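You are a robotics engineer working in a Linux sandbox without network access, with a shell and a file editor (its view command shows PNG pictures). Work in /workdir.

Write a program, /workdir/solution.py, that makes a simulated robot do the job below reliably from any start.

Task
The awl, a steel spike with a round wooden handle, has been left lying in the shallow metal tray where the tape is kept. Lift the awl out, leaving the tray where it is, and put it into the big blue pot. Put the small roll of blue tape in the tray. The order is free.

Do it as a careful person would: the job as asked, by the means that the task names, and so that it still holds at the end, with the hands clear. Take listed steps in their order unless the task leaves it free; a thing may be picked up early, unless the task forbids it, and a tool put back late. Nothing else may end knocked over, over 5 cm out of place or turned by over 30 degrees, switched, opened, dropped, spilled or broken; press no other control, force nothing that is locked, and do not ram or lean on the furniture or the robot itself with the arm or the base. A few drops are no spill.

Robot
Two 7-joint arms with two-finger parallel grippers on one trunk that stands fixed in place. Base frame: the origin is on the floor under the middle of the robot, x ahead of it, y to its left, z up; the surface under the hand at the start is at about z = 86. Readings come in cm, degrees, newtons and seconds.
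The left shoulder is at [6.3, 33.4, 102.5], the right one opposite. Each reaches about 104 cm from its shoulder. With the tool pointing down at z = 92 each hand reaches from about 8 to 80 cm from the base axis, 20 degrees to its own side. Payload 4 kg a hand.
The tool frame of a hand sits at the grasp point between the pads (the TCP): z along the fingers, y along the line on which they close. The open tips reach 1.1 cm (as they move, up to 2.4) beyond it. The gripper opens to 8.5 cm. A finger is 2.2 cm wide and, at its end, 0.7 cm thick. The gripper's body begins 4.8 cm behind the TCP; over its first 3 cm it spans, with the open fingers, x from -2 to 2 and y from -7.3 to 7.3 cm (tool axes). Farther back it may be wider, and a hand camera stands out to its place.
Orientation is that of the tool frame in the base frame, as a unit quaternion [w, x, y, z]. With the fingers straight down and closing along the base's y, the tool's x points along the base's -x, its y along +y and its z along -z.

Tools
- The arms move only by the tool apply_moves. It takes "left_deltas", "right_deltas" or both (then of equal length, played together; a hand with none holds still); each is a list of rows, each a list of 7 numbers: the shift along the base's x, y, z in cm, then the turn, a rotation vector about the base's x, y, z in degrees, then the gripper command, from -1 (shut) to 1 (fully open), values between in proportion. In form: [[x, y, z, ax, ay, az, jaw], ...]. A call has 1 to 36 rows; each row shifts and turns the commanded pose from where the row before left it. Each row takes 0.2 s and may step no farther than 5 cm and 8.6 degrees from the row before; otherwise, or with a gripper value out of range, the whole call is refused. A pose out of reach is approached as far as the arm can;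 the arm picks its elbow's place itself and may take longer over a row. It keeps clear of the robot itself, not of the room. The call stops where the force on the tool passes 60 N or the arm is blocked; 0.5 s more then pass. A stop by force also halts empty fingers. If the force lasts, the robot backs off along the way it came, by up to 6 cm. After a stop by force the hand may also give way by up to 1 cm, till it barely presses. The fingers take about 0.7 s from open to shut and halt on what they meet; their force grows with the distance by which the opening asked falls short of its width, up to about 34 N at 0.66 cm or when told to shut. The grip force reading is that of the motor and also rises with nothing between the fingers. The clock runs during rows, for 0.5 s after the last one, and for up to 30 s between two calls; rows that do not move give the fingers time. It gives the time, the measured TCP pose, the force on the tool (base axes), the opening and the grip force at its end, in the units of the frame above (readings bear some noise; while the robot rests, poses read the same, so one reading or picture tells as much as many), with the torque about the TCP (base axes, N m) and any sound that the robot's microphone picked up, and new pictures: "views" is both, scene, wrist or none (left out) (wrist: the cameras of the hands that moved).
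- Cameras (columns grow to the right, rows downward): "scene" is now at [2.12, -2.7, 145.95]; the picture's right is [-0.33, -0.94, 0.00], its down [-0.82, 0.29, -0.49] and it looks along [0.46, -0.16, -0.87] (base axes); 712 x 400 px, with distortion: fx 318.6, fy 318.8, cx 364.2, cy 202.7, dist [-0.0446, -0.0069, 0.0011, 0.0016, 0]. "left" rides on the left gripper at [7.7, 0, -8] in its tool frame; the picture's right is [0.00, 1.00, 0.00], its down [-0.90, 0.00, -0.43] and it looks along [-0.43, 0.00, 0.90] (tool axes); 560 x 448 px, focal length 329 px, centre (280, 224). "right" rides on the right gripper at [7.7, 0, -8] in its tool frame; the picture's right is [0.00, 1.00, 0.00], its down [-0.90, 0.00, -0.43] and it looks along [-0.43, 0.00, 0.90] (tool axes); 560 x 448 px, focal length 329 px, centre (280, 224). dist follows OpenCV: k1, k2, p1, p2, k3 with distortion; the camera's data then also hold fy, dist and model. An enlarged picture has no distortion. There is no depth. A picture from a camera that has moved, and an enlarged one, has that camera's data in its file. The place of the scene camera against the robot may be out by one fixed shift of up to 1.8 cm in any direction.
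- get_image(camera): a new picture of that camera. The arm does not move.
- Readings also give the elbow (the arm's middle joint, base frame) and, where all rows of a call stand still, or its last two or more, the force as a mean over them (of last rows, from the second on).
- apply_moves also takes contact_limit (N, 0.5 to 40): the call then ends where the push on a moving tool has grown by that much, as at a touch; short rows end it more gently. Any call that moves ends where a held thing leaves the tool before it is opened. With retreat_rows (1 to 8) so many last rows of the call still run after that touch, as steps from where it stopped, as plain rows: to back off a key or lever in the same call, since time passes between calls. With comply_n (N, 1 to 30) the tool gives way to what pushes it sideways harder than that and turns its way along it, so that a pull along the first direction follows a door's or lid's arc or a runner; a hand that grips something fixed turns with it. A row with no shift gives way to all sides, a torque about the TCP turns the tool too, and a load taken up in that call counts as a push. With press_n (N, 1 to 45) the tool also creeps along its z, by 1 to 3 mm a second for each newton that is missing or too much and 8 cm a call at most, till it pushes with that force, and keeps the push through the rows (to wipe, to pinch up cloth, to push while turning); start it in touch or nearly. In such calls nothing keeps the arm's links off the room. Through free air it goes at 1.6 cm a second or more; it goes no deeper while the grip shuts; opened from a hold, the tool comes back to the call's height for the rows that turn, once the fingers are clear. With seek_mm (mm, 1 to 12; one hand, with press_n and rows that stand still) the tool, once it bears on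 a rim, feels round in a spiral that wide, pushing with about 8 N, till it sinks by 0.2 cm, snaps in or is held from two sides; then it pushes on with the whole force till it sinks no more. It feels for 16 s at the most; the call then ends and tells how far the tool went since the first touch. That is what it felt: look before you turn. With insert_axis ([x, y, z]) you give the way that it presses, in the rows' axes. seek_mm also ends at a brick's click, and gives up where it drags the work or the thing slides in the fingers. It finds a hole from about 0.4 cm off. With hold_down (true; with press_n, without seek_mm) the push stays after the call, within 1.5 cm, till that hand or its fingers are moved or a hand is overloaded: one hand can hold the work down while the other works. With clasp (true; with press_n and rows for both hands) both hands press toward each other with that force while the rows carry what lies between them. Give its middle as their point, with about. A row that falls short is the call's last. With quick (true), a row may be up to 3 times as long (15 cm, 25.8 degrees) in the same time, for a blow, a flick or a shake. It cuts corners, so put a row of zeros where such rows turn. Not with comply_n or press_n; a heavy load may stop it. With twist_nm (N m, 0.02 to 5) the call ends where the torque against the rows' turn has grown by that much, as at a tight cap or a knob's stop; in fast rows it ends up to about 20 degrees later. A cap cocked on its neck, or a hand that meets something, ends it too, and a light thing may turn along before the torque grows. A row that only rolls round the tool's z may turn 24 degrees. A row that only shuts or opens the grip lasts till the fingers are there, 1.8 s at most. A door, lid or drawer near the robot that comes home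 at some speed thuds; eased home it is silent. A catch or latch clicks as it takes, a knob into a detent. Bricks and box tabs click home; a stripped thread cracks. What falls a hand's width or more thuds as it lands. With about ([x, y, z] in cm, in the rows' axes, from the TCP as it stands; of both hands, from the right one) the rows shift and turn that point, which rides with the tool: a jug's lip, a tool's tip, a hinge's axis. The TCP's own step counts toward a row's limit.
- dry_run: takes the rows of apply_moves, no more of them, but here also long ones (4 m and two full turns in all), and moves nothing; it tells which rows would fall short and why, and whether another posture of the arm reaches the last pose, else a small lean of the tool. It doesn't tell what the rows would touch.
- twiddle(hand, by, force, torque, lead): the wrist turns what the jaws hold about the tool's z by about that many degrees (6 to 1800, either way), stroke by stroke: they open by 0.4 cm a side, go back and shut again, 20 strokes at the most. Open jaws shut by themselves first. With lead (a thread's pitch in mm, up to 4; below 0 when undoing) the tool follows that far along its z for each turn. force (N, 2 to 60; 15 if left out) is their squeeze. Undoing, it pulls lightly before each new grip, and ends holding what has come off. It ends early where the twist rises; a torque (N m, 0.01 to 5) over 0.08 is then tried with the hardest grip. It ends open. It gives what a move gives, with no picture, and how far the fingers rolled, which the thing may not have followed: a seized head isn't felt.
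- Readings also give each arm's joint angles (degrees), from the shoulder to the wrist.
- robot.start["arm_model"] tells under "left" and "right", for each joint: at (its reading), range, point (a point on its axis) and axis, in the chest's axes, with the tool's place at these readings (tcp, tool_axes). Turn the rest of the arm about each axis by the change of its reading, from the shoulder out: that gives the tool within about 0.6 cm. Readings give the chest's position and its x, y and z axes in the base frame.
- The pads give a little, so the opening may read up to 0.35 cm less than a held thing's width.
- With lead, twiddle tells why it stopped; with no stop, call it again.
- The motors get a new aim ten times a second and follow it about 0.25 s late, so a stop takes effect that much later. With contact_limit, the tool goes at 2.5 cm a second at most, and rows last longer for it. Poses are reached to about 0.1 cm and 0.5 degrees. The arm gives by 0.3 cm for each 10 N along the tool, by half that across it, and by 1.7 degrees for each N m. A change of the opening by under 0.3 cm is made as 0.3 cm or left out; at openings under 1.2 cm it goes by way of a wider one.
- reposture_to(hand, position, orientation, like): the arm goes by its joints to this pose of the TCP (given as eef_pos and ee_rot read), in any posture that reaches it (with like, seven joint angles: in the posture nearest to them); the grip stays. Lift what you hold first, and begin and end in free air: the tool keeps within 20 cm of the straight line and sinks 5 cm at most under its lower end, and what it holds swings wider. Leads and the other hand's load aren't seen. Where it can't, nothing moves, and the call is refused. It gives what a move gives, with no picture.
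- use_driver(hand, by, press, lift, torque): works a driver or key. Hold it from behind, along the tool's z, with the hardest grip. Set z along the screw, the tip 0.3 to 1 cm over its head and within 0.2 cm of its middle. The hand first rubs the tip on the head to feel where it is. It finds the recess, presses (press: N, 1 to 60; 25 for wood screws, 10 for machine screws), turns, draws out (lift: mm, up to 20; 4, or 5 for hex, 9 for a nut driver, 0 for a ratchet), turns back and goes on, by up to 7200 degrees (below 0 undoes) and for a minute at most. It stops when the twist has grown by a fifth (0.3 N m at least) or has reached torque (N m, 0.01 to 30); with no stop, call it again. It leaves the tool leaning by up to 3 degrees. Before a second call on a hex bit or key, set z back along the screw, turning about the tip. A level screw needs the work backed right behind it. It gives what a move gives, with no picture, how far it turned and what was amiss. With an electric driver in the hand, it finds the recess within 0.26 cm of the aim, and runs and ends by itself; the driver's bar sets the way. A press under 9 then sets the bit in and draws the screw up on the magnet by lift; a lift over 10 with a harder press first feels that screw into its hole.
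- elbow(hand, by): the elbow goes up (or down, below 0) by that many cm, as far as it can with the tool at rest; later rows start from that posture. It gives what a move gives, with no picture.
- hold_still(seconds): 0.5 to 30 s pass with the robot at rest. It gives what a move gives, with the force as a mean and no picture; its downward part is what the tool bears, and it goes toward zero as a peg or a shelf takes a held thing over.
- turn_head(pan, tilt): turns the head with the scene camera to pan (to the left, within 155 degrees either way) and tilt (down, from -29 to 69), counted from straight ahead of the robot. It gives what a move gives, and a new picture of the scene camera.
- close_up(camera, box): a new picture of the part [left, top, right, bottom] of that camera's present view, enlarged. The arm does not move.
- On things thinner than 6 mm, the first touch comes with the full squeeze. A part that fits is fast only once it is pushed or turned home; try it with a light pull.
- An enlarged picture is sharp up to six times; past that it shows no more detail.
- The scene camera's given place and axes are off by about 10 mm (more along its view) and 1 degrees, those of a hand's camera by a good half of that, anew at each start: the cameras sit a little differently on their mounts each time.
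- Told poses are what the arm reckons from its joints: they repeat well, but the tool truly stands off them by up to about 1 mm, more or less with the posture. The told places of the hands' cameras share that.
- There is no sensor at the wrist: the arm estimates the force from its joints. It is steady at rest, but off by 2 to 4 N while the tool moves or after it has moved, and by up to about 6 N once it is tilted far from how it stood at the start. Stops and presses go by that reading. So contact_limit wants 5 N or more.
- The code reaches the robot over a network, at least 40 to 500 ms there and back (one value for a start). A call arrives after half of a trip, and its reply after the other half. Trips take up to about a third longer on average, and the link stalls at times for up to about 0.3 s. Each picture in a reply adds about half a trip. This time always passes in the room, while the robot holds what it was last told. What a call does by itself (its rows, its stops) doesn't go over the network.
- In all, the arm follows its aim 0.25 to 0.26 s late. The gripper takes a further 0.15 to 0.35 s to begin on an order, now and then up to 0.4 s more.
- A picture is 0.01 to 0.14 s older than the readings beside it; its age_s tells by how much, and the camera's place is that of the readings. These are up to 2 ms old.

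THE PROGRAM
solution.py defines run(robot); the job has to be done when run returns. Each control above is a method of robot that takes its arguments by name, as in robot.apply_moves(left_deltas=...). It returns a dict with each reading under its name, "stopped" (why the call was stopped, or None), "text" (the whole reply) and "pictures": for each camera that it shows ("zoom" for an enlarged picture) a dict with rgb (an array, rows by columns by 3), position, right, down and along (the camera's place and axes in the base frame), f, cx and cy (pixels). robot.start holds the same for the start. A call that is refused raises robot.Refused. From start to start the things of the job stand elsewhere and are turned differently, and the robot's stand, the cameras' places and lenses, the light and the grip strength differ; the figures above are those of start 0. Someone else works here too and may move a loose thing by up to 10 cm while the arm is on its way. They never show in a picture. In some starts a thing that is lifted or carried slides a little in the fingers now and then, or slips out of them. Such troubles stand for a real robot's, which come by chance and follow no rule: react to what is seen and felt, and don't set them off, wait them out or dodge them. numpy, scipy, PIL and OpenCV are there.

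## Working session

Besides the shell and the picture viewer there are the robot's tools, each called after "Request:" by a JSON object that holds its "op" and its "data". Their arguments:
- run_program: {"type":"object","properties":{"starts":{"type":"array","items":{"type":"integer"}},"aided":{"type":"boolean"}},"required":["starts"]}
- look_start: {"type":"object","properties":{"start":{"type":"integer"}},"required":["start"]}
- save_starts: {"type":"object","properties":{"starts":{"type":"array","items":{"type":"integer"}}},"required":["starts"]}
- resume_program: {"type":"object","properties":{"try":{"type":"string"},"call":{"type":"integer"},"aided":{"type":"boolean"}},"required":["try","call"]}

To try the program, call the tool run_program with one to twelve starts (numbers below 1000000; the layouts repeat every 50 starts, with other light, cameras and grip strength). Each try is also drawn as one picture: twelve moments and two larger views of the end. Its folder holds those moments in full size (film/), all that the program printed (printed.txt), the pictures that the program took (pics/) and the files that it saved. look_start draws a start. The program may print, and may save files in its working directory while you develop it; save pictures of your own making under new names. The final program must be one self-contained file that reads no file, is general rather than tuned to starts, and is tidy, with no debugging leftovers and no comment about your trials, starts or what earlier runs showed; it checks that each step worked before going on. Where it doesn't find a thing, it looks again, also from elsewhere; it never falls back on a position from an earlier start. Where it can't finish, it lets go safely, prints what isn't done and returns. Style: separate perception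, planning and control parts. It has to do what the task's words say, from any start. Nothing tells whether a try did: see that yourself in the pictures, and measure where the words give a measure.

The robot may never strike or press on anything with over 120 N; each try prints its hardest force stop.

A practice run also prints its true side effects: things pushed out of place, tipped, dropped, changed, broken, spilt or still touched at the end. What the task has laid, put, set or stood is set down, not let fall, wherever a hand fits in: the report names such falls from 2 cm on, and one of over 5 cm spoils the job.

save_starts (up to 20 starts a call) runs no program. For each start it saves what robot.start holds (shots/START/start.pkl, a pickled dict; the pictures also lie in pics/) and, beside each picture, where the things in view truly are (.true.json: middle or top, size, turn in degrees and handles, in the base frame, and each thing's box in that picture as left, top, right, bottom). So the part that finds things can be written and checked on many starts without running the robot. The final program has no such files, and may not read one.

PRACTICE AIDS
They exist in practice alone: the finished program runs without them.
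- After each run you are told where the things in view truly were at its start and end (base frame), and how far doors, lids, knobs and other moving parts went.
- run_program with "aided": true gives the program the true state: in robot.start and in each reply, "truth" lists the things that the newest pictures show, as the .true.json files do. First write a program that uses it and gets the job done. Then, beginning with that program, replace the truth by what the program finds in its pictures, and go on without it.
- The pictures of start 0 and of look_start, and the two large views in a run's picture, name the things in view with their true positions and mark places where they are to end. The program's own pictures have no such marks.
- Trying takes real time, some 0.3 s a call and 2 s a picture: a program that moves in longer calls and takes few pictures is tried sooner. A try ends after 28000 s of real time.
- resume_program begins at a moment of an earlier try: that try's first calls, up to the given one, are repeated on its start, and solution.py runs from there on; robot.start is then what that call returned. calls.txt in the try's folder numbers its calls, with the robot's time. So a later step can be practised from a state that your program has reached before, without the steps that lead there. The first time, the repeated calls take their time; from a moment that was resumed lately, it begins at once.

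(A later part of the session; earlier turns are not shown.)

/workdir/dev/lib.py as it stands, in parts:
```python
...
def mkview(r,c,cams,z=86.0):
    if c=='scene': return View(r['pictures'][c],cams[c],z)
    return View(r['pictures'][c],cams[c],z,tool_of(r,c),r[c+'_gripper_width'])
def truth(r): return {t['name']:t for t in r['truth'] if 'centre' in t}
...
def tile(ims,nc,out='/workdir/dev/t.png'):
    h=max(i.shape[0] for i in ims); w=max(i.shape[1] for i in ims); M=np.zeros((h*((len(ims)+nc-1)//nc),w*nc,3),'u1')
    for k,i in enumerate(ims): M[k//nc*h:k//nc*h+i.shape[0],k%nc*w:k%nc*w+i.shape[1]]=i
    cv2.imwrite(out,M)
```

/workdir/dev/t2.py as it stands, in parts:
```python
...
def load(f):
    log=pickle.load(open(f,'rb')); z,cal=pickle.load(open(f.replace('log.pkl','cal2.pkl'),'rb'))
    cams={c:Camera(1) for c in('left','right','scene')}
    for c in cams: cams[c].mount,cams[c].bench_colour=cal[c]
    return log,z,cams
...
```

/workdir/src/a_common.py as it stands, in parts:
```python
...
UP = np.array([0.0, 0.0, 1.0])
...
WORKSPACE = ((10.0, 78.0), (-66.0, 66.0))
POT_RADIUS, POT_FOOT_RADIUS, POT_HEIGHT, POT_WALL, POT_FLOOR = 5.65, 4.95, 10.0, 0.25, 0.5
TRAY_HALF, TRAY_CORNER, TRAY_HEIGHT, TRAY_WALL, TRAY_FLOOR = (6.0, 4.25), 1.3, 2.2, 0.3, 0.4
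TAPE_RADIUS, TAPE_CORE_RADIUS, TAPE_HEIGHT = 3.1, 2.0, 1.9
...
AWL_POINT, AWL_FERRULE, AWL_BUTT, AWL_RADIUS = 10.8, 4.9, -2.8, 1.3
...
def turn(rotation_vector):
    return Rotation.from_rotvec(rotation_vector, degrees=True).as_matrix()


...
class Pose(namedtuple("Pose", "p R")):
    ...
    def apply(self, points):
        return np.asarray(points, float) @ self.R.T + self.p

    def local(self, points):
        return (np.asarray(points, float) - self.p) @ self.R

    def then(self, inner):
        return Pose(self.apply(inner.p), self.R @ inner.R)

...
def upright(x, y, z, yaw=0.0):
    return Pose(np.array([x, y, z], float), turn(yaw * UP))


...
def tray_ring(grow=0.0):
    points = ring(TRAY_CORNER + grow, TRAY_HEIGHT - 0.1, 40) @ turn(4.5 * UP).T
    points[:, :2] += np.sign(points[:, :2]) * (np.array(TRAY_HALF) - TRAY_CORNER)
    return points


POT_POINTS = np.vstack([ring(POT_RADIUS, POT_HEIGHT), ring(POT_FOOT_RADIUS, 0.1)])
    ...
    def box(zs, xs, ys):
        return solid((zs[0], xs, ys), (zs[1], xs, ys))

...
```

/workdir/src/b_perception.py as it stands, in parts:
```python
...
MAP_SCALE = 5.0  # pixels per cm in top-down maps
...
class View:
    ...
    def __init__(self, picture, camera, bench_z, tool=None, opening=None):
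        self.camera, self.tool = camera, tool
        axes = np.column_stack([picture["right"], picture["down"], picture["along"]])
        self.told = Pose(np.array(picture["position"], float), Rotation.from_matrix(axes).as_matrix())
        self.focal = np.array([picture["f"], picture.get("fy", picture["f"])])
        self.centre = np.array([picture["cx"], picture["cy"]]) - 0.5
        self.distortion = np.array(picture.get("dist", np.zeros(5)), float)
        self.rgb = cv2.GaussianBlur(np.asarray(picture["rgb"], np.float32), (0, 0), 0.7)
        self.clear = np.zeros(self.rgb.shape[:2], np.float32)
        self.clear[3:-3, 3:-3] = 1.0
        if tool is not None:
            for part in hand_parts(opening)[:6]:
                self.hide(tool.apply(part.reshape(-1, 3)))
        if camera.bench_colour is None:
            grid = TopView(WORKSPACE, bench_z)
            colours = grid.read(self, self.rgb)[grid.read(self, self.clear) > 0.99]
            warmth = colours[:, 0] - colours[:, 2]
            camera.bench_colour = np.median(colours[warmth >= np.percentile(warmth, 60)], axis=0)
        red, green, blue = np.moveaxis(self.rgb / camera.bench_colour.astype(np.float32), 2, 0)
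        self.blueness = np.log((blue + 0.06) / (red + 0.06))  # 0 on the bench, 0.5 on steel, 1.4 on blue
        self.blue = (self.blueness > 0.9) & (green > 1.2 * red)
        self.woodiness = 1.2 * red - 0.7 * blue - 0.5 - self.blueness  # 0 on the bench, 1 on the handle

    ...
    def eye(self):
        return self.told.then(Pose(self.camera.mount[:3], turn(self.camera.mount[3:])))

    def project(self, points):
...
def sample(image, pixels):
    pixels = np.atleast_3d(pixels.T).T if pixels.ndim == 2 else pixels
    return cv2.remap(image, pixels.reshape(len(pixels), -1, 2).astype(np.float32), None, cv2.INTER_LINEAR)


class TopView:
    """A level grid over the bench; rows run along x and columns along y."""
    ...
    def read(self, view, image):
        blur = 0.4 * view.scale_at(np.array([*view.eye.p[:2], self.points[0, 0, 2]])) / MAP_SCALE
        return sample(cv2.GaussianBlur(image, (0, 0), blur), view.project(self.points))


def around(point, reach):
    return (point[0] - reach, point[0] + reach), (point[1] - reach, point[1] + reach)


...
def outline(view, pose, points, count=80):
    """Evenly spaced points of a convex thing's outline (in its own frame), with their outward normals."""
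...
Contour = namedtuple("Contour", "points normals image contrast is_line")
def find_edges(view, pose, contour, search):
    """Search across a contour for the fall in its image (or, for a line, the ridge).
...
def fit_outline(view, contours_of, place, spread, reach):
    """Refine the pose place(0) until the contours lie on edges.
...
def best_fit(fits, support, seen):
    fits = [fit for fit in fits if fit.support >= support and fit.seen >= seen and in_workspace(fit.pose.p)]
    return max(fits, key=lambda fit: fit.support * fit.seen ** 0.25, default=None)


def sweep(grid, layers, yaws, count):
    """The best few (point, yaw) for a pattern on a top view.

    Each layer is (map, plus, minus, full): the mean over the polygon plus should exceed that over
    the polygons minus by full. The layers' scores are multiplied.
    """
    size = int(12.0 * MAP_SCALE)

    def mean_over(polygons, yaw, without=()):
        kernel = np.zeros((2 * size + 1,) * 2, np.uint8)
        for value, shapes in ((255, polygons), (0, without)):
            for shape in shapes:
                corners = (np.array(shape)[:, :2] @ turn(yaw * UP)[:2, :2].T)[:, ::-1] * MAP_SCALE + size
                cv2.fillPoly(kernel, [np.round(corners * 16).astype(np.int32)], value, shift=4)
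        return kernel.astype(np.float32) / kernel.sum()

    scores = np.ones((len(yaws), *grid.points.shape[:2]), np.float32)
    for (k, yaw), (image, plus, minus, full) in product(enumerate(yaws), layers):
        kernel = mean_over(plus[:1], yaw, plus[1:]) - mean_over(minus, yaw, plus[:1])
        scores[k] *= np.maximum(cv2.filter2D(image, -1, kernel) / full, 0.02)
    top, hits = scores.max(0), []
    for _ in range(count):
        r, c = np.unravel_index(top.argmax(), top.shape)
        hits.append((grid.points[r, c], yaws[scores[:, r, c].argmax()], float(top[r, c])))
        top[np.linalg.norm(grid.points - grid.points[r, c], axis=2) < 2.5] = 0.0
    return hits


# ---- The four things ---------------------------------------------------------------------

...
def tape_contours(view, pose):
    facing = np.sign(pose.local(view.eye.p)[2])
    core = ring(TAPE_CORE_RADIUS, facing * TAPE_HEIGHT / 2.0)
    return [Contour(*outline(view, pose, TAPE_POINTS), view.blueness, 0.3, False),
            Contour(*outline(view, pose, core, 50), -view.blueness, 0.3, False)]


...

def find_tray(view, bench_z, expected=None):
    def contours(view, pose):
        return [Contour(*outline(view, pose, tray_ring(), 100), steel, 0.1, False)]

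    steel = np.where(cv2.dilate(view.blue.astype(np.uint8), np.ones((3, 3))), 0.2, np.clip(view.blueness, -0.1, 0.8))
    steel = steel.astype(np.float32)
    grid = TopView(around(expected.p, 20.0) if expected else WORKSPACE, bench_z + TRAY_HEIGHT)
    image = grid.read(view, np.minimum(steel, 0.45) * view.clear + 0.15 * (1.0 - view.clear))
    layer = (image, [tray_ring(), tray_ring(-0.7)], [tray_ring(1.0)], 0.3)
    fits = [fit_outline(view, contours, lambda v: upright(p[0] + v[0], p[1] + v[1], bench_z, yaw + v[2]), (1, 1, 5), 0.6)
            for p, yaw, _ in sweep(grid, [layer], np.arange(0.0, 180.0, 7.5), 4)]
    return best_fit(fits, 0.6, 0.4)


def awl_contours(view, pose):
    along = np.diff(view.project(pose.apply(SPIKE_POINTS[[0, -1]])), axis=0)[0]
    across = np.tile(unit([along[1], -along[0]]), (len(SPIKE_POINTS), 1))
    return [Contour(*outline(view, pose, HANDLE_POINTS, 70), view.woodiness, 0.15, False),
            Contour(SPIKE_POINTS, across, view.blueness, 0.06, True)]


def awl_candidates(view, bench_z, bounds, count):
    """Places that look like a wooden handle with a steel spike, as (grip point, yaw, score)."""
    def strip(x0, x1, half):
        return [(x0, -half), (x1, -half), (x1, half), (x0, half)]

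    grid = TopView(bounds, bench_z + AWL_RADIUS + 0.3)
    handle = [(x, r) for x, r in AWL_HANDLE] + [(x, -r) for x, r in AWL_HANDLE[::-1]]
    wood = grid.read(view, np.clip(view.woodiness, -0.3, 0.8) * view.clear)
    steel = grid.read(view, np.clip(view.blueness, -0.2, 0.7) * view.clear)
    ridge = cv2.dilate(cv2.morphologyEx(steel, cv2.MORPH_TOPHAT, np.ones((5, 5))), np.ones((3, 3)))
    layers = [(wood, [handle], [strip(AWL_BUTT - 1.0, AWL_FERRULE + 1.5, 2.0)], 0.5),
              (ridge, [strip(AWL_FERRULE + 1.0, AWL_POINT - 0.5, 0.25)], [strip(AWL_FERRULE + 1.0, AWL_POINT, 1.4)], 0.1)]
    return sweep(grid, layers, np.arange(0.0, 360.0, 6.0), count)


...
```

View /workdir/dev/t.png

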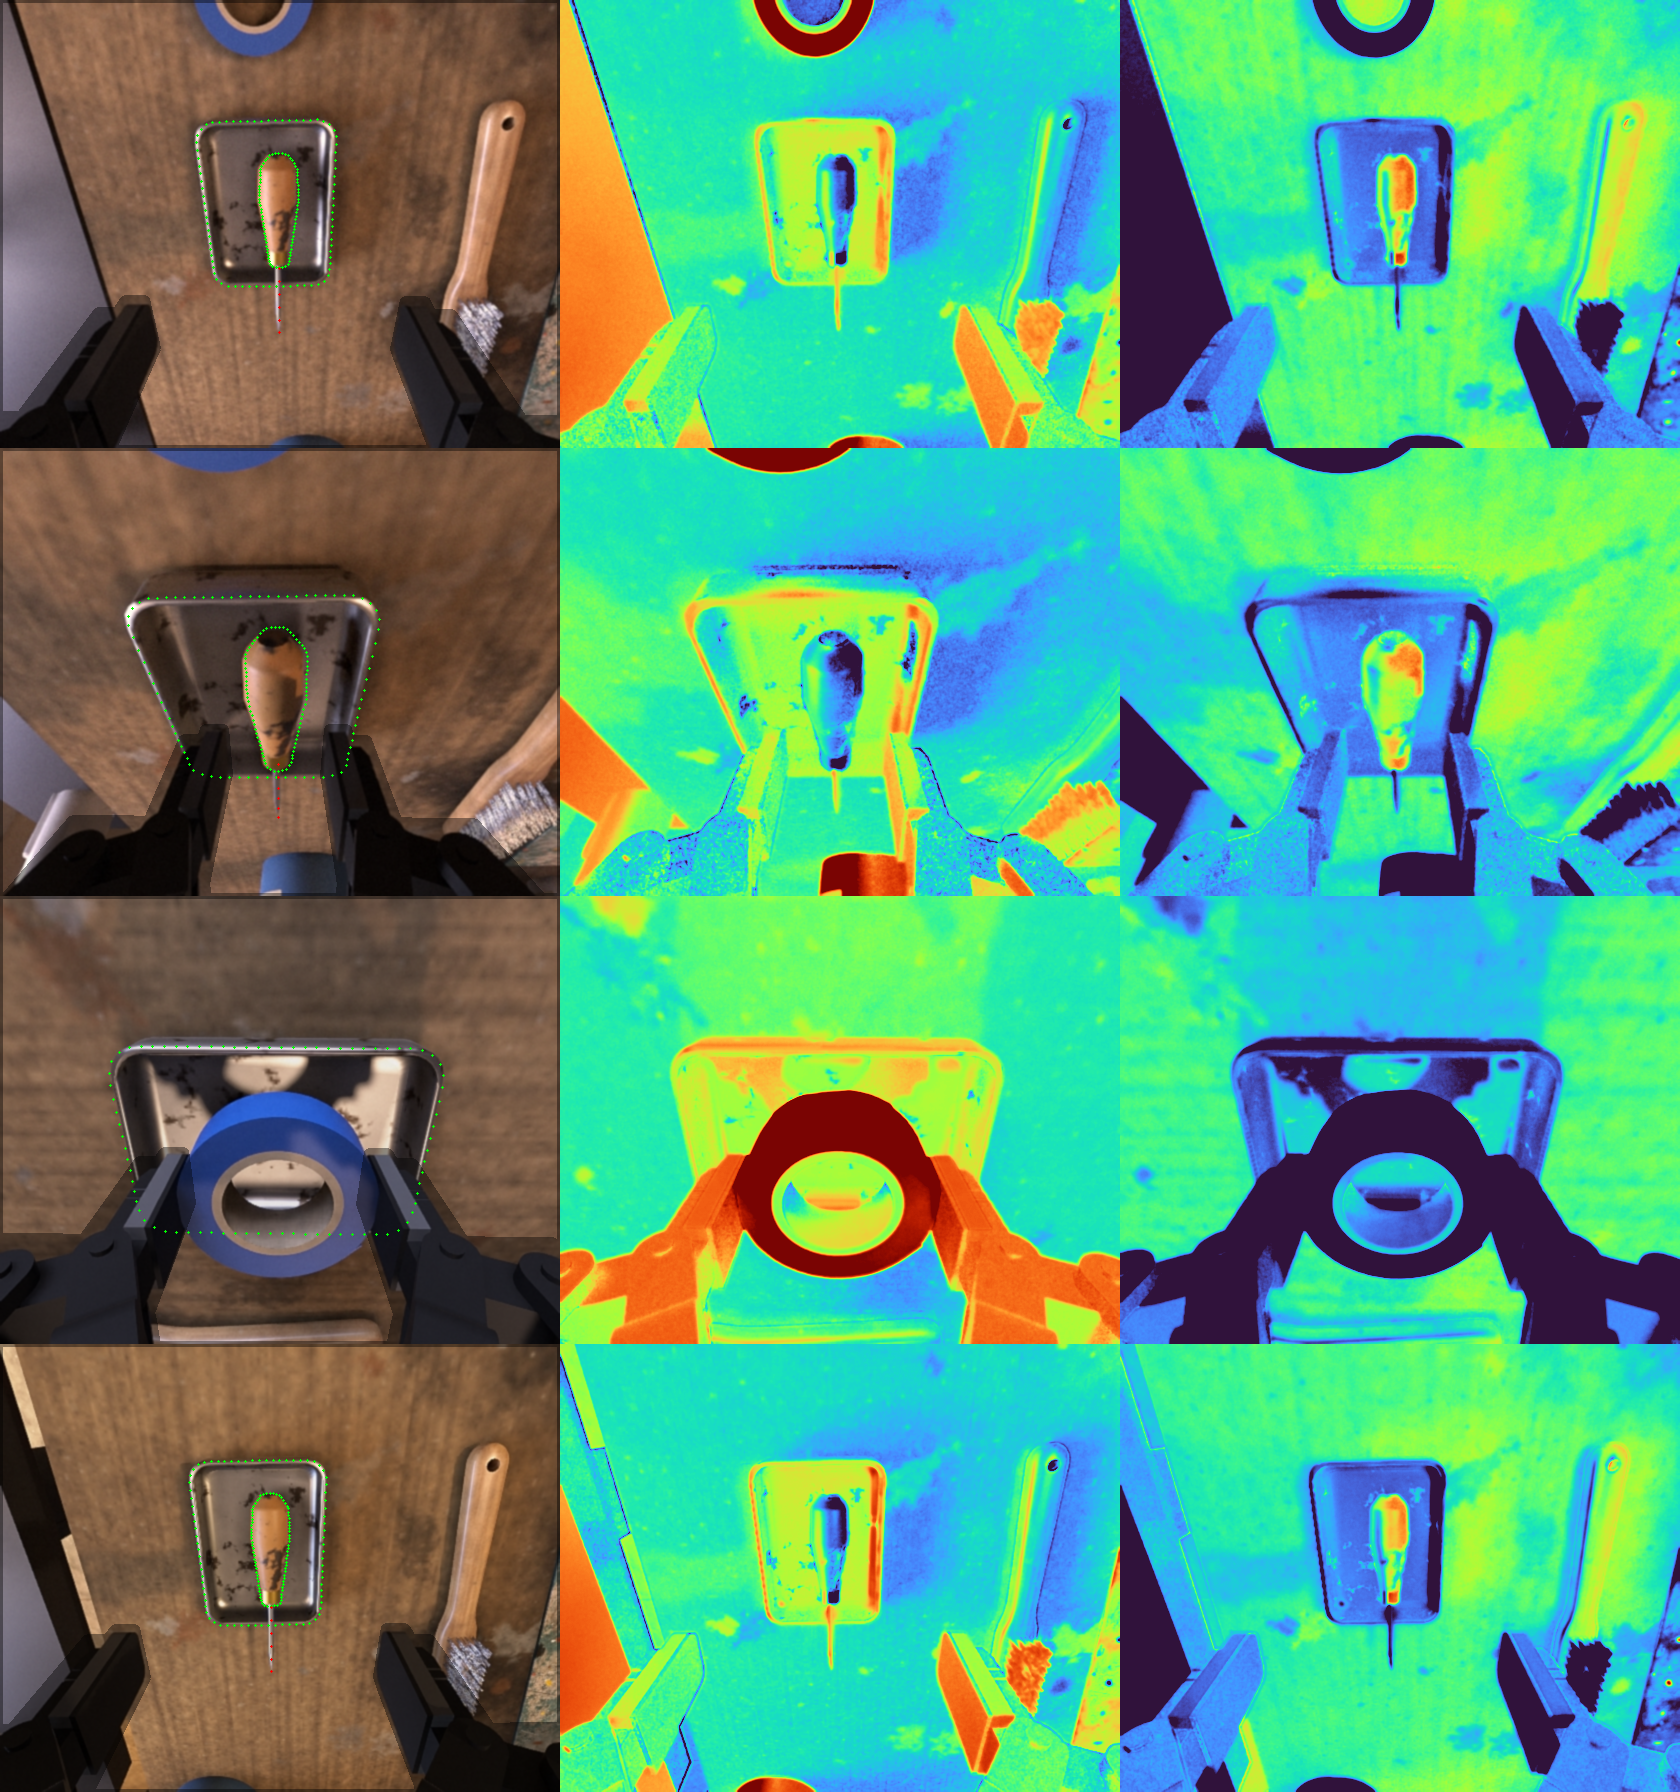

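```bash
cd /workdir/dev && cat > t3.py <<'E'
from t2 import *
ims=[]
def cm(a,lo,hi): return cv2.applyColorMap(np.clip((a-lo)/(hi-lo)*255,0,255).astype('u1'),cv2.COLORMAP_TURBO)
for s,tags in ((3,(('park','scene'),('carry tape','left'),('over tray','left'),('check tape','left'))),(7,(('park','scene'),('carry tape','left'),('over tray','left'),('look tape','left'))),(9,(('park','scene'),('carry tape','left'),('over tray','left'),('cal','left')))):
    log,z,cams=load(f'/workdir/runs/006_start{s}/log.pkl')
    for tag,c in tags:
        r=[r for n,t,r in log if t==tag][-1]; v=mkview(r,c,cams,z); T=truth(r)
        if 'scrap tray' not in T: T=truth(log[1][2])
        tr=upright(*T['scrap tray']['centre'][:2],z,T['scrap tray']['yaw'])
        P=tr.p; g=np.stack(np.meshgrid(np.arange(7,-7,-0.04),np.arange(9,-9,-0.04),indexing='ij'),-1); pts=np.concatenate([g+P[:2],np.full(g.shape[:2]+(1,),z+2.1)],-1)
        im=sample(r['pictures'][c]['rgb'][...,::-1].copy(),v.project(pts))
        for u in tr.apply(tray_ring()): cv2.circle(im,(int(round((9-(u[1]-P[1]))/.04)),int(round((7-(u[0]-P[0]))/.04))),1,(0,255,0),-1)
        ims.append(im)
tile(ims,4)
E
python3 t3.py
```

```text
(no output)
```

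View /workdir/dev/t.png

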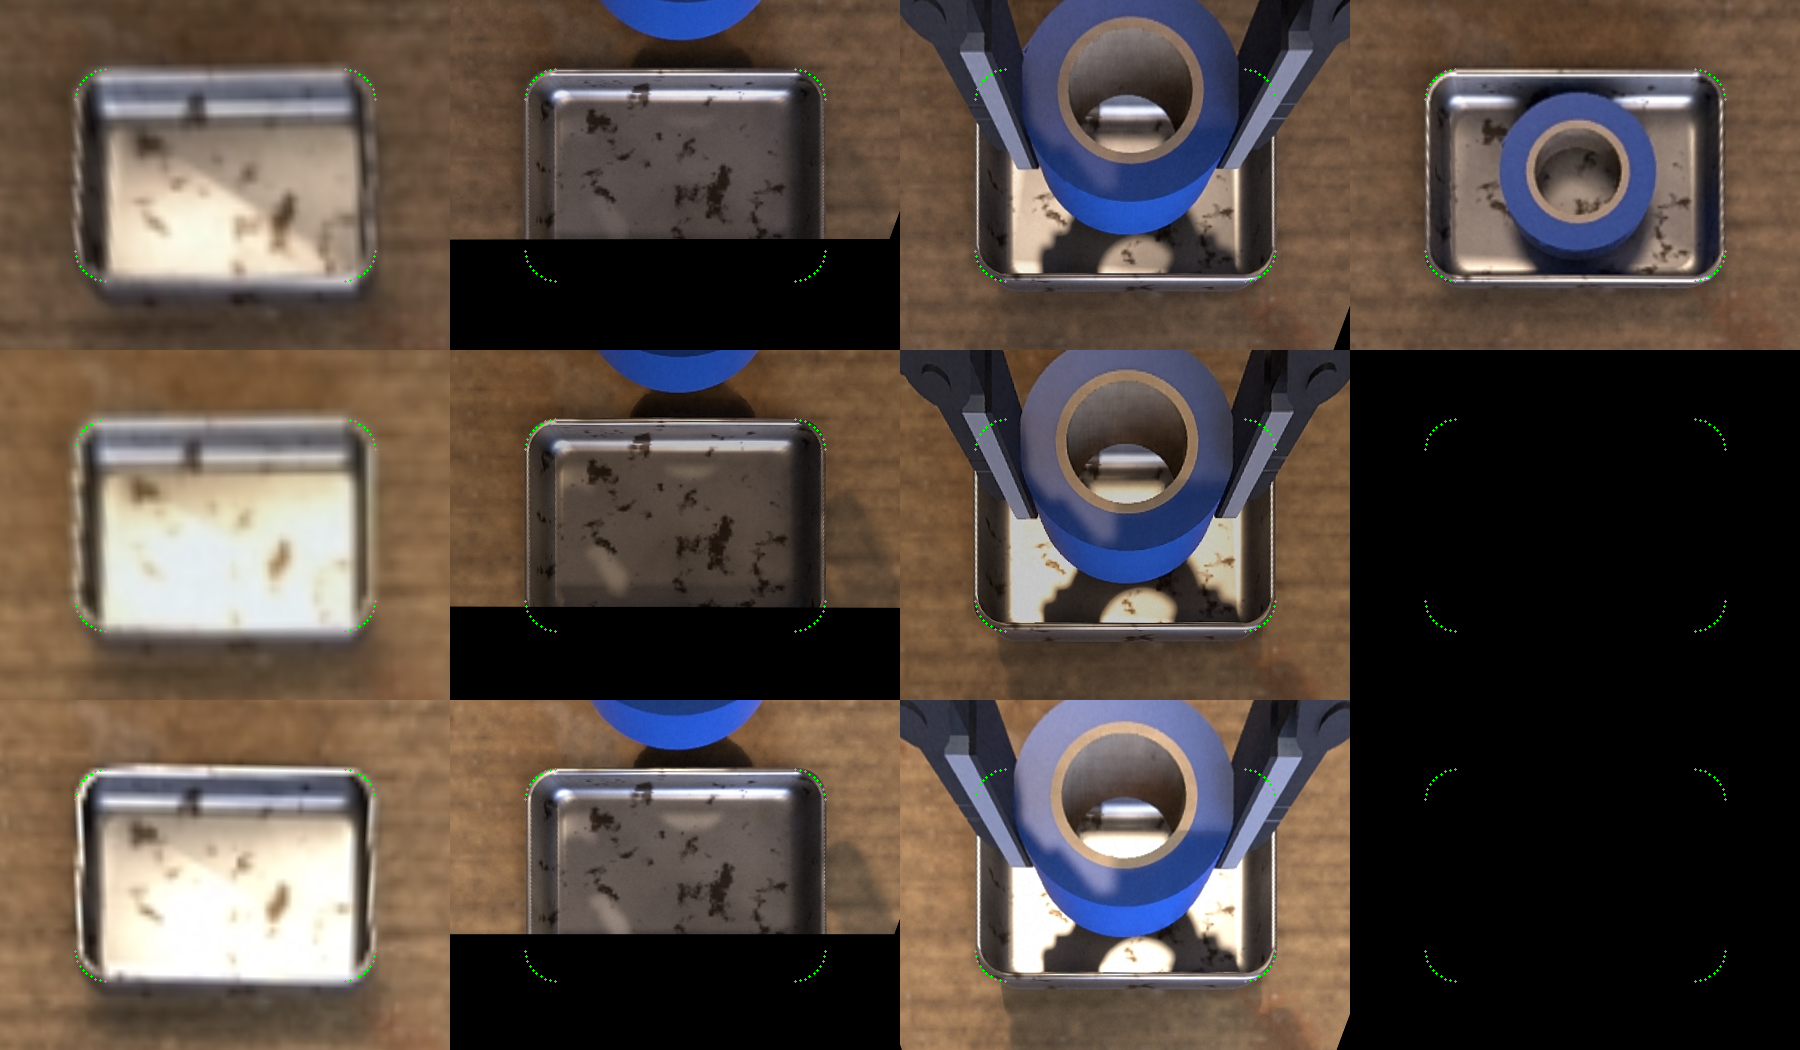

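```bash
cd /workdir/dev && python3 - <<'E'
p='/workdir/src/b_perception.py'; s=open(p).read()
a=s.index('def find_tray('); b=s.index('def awl_contours')
s=s[:a]+'''def tray_contours(view, pose):
    """The rim as a light line, and as the border of the steel where it hides the outer wall."""
    points, normals = outline(view, pose, tray_ring(), 100)
    wall = ((view.project(pose.apply(points * [0.96, 0.95, 0.0])) - view.project(pose.apply(points))) * normals).sum(1)
    return [Contour(points[wall < 2.0], normals[wall < 2.0], view.steeliness, 0.1, False),
            Contour(*outline(view, pose, tray_ring(-0.12), 70), view.lightness, 0.06, True)]


def find_tray(view, bench_z, expected=None):
    def fit_from(pose):
        return fit_outline(view, tray_contours, lambda v: pose.then(upright(v[0], v[1], 0.0, v[2])), (1, 1, 5), 0.5)

    if expected is not None:
        near = best_fit([fit_from(expected)], 0.6, 0.3)
        if near:
            return near
    grid = TopView(WORKSPACE if expected is None else around(expected.p, 20.0), bench_z + TRAY_HEIGHT)
    steel = grid.read(view, np.minimum(view.steeliness, 0.45) * view.clear)
    a, b = TRAY_HALF
    sides = [(box(-a + 1, a - 1, b - 0.6, b), box(-a + 1, a - 1, b + 0.8, b + 1.6)),
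             (box(a - 0.6, a, -b + 1, b - 1), box(a + 0.8, a + 1.6, -b + 1, b - 1))]
    layers = [(steel, sign * inner, sign * outer, 0.3) for inner, outer in sides for sign in (1, -1)]
    hits = sweep(grid, layers, np.arange(0.0, 180.0, 7.5), 3)
    return best_fit([fit_from(upright(*point[:2], bench_z, yaw)) for point, yaw, score in hits if score > 0.02], 0.55, 0.6)


'''+s[b:]
a=s.index('def sweep('); b=s.index('# ---- The four things')
s=s[:a]+'''def box(x0, x1, y0, y1):
    return np.array([(x0, y0), (x1, y0), (x1, y1), (x0, y1)])


def sweep(grid, layers, yaws, count):
    """The best few (point, yaw, score) for a pattern on a top view.

    Each layer is (map, plus, minus, full): the map's mean over the polygon plus should exceed that over
    the rest of the polygon minus by full. The layers' scores are multiplied.
    """
    size = int(12.0 * MAP_SCALE)

    def cover(polygon, yaw):
        corners = (np.array(polygon) @ turn(yaw * UP)[:2, :2].T)[:, ::-1] * MAP_SCALE + size
        kernel = np.zeros((2 * size + 1,) * 2, np.uint8)
        return cv2.fillPoly(kernel, [np.round(corners * 16).astype(np.int32)], 1, shift=4) > 0

    scores = np.ones((len(yaws), *grid.points.shape[:2]), np.float32)
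    for (k, yaw), (image, plus, minus, full) in product(enumerate(yaws), layers):
        inside = cover(plus, yaw)
        outside = cover(minus, yaw) & ~inside
        kernel = (inside / inside.sum() - outside / outside.sum()).astype(np.float32)
        scores[k] *= np.maximum(cv2.filter2D(image, -1, kernel) / full, 0.02)
    top, hits = scores.max(0), []
    for _ in range(count):
        r, c = np.unravel_index(top.argmax(), top.shape)
        hits.append((grid.points[r, c], yaws[scores[:, r, c].argmax()], float(top[r, c])))
        top[np.linalg.norm(grid.points - grid.points[r, c], axis=2) < 2.5] = 0.0
    return hits


'''+s[b:]
s=s.replace('''    def strip(x0, x1, half):
        return [(x0, -half), (x1, -half), (x1, half), (x0, half)]

''','')
s=s.replace('''    layers = [(wood, [handle], [strip(AWL_BUTT - 1.0, AWL_FERRULE + 1.5, 2.0)], 0.5),
              (ridge, [strip(AWL_FERRULE + 1.0, AWL_POINT - 0.5, 0.25)], [strip(AWL_FERRULE + 1.0, AWL_POINT, 1.4)], 0.1)]''','''    spike = (AWL_FERRULE + 1.0, AWL_POINT - 0.5)
    layers = [(wood, handle, box(AWL_BUTT - 1.0, AWL_FERRULE + 1.5, -2.0, 2.0), 0.5),
              (ridge, box(*spike, -0.25, 0.25), box(*spike, -1.4, 1.4), 0.1)]''')
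s=s.replace('''        self.woodiness =''','''        self.steeliness = np.where(self.blue, np.float32(0.3), np.clip(self.blueness, -0.1, 0.8))
        self.lightness = np.log((red + green + blue) / 3.0 + 0.1)
        self.woodiness =''')
open(p,'w').write(s)
p='/workdir/src/a_common.py'; s=open(p).read()
s=s.replace('(6.0, 4.25), 1.3,','(6.0, 4.25), 1.45,')
open(p,'w').write(s)
E
cat > t4.py <<'E'
import lib
from t2 import *
# pot and tape dimensions
res=[];rt=[]
for f in sorted(glob.glob('/workdir/runs/006_*/log.pkl')):
    log,z,cams=load(f)
    for n,t,r in log:
        for c in r.get('pictures',{}):
            T=truth(r)
            if t in('cal','check awl','start','park') and 'slop pot' in T and not(c=='scene' and t=='start'):
                v=mkview(r,c,cams,z); pose=upright(*T['slop pot']['centre'][:2],z)
                P,N=outline(v,pose,POT_POINTS,120)
                tg,found,seen=find_edges(v,pose,Contour(P,N,v.blueness,0.25,False),6)
                m=((tg-v.project(pose.apply(P)))*N).sum(1)/(v.focal[0]/v.eye.local(pose.apply(P))[:,2])
                ok=found&seen
                top=ok&(P[:,2]>9.9); foot=ok&(P[:,2]<0.15); mid=ok&(P[:,2]>3)&(P[:,2]<7)
                res.append((c=='scene',*[np.median(m[k]) if k.sum()>5 else np.nan for k in (top,mid,foot)]))
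            if t in('look tape','hover tape') and 'insulating tape' in T:
                v=mkview(r,c,cams,z); pose=upright(*T['insulating tape']['centre'][:2],z+0.95); o=[]
                for k in tape_contours(v,pose):
                    tg,found,seen=find_edges(v,pose,k,8); m=((tg-v.project(pose.apply(k.points)))*k.normals).sum(1)/(v.focal[0]/v.eye.local(pose.apply(k.points))[:,2])
                    o.append(np.median(m[found&seen]))
                rt.append(o)
res=np.array(res); print('wrist',np.nanmedian(res[res[:,0]==0,1:],0),'scene',np.nanmedian(res[res[:,0]==1,1:],0)); print('tape',np.nanmedian(rt,0))
E
python3 t4.py; python3 t2.py | grep park
```

```text
wrist [0.15787706 0.13556002 0.14713007] scene [0.13888118 0.1948685  0.10938018]
tape [0.0246541 0.0569616]
start1 park pot [-0.08, -0.27, -0.09] s0.91 v1.00  tape [0.07, 0.03, 0.03] s1.00 v1.00     tray [0.02, -0.02, -0.09] s0.69 v1.00   awl [0.36, 0.05, -0.09] s0.76 v1.00    [0.  0.  1.1 0.3]
start11 park pot [-0.16, -0.19, -0.05] s0.78 v1.00  tape [-0.02, -0.06, 0.07] s1.00 v1.00   tray [0.01, -0.14, -0.05] s0.82 v1.00   awl [-0.05, -0.09, -0.06] s0.91 v1.00  [0.  0.  1.2 0.3]
start2 park pot [-0.13, 0.03, 0.01] s0.84 v1.00    tape [-0.03, 0.0, 0.12] s1.00 v1.00     tray [-0.08, 0.06, 0.01] s0.73 v1.00    awl [0.05, 0.18, -0.03] s0.92 v1.00    [0.  0.  1.1 0.3]
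start3 park pot [-0.18, -0.04, 0.06] s0.81 v1.00   tape [-0.04, 0.11, 0.17] s1.00 v1.00    tray [-0.07, 0.14, 0.06] s0.72 v1.00    awl [0.04, 0.29, 0.11] s0.93 v1.00     [0.  0.  1.1 0.3]
start4 park pot [-0.13, 0.1, 0.05] s0.74 v1.00     tape [0.06, -0.08, 0.18] s1.00 v1.00    tray [0.02, 0.02, 0.05] s0.81 v1.00     awl [0.28, 0.11, 0.01] s0.74 v1.00     [0.  0.  1.1 0.3]
start5 park pot [-0.08, -0.09, -0.03] s0.80 v1.00  tape [0.05, 0.01, 0.15] s1.00 v1.00     tray [-0.01, -0.02, -0.03] s0.80 v1.00  awl [0.19, -0.0, -0.02] s0.78 v1.00    [0.  0.  1.1 0.3]
start6 park pot [-0.12, -0.08, -0.0] s0.80 v1.00   tape [-0.08, 0.03, 0.11] s1.00 v1.00    tray [-0.05, 0.16, -0.0] s0.74 v1.00    awl [0.06, 0.07, 0.0] s0.95 v1.00      [0.  0.  1.1 0.3]
start7 park pot [-0.07, -0.03, -0.01] s0.78 v1.00  tape [0.02, 0.17, 0.09] s1.00 v1.00     tray [0.06, 0.03, -0.01] s0.77 v1.00    awl [0.34, 0.07, 0.0] s0.63 v1.00      [0.  0.  1.2 0.3]
start8 park pot [-0.09, -0.01, -0.07] s0.85 v1.00  tape [-0.06, 0.06, 0.05] s1.00 v1.00    tray [0.02, 0.05, -0.07] s0.81 v1.00    awl [0.27, 0.14, -0.11] s0.65 v1.00    [0.  0.  1.2 0.3]
start9 park pot [-0.07, -0.18, -0.0] s0.88 v1.00   tape [0.06, -0.05, 0.14] s1.00 v1.00    tray [0.06, -0.03, -0.0] s0.81 v1.00    awl [0.13, -0.03, -0.03] s0.88 v1.00   [0.  0.  1.1 0.3]
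numpy/_core/fromnumeric.py:3860: RuntimeWarning: Mean of empty slice.
  return _methods._mean(a, axis=axis, dtype=dtype,
numpy/_core/_methods.py:144: RuntimeWarning: invalid value encountered in scalar divide
  ret = ret.dtype.type(ret / rcount)
```

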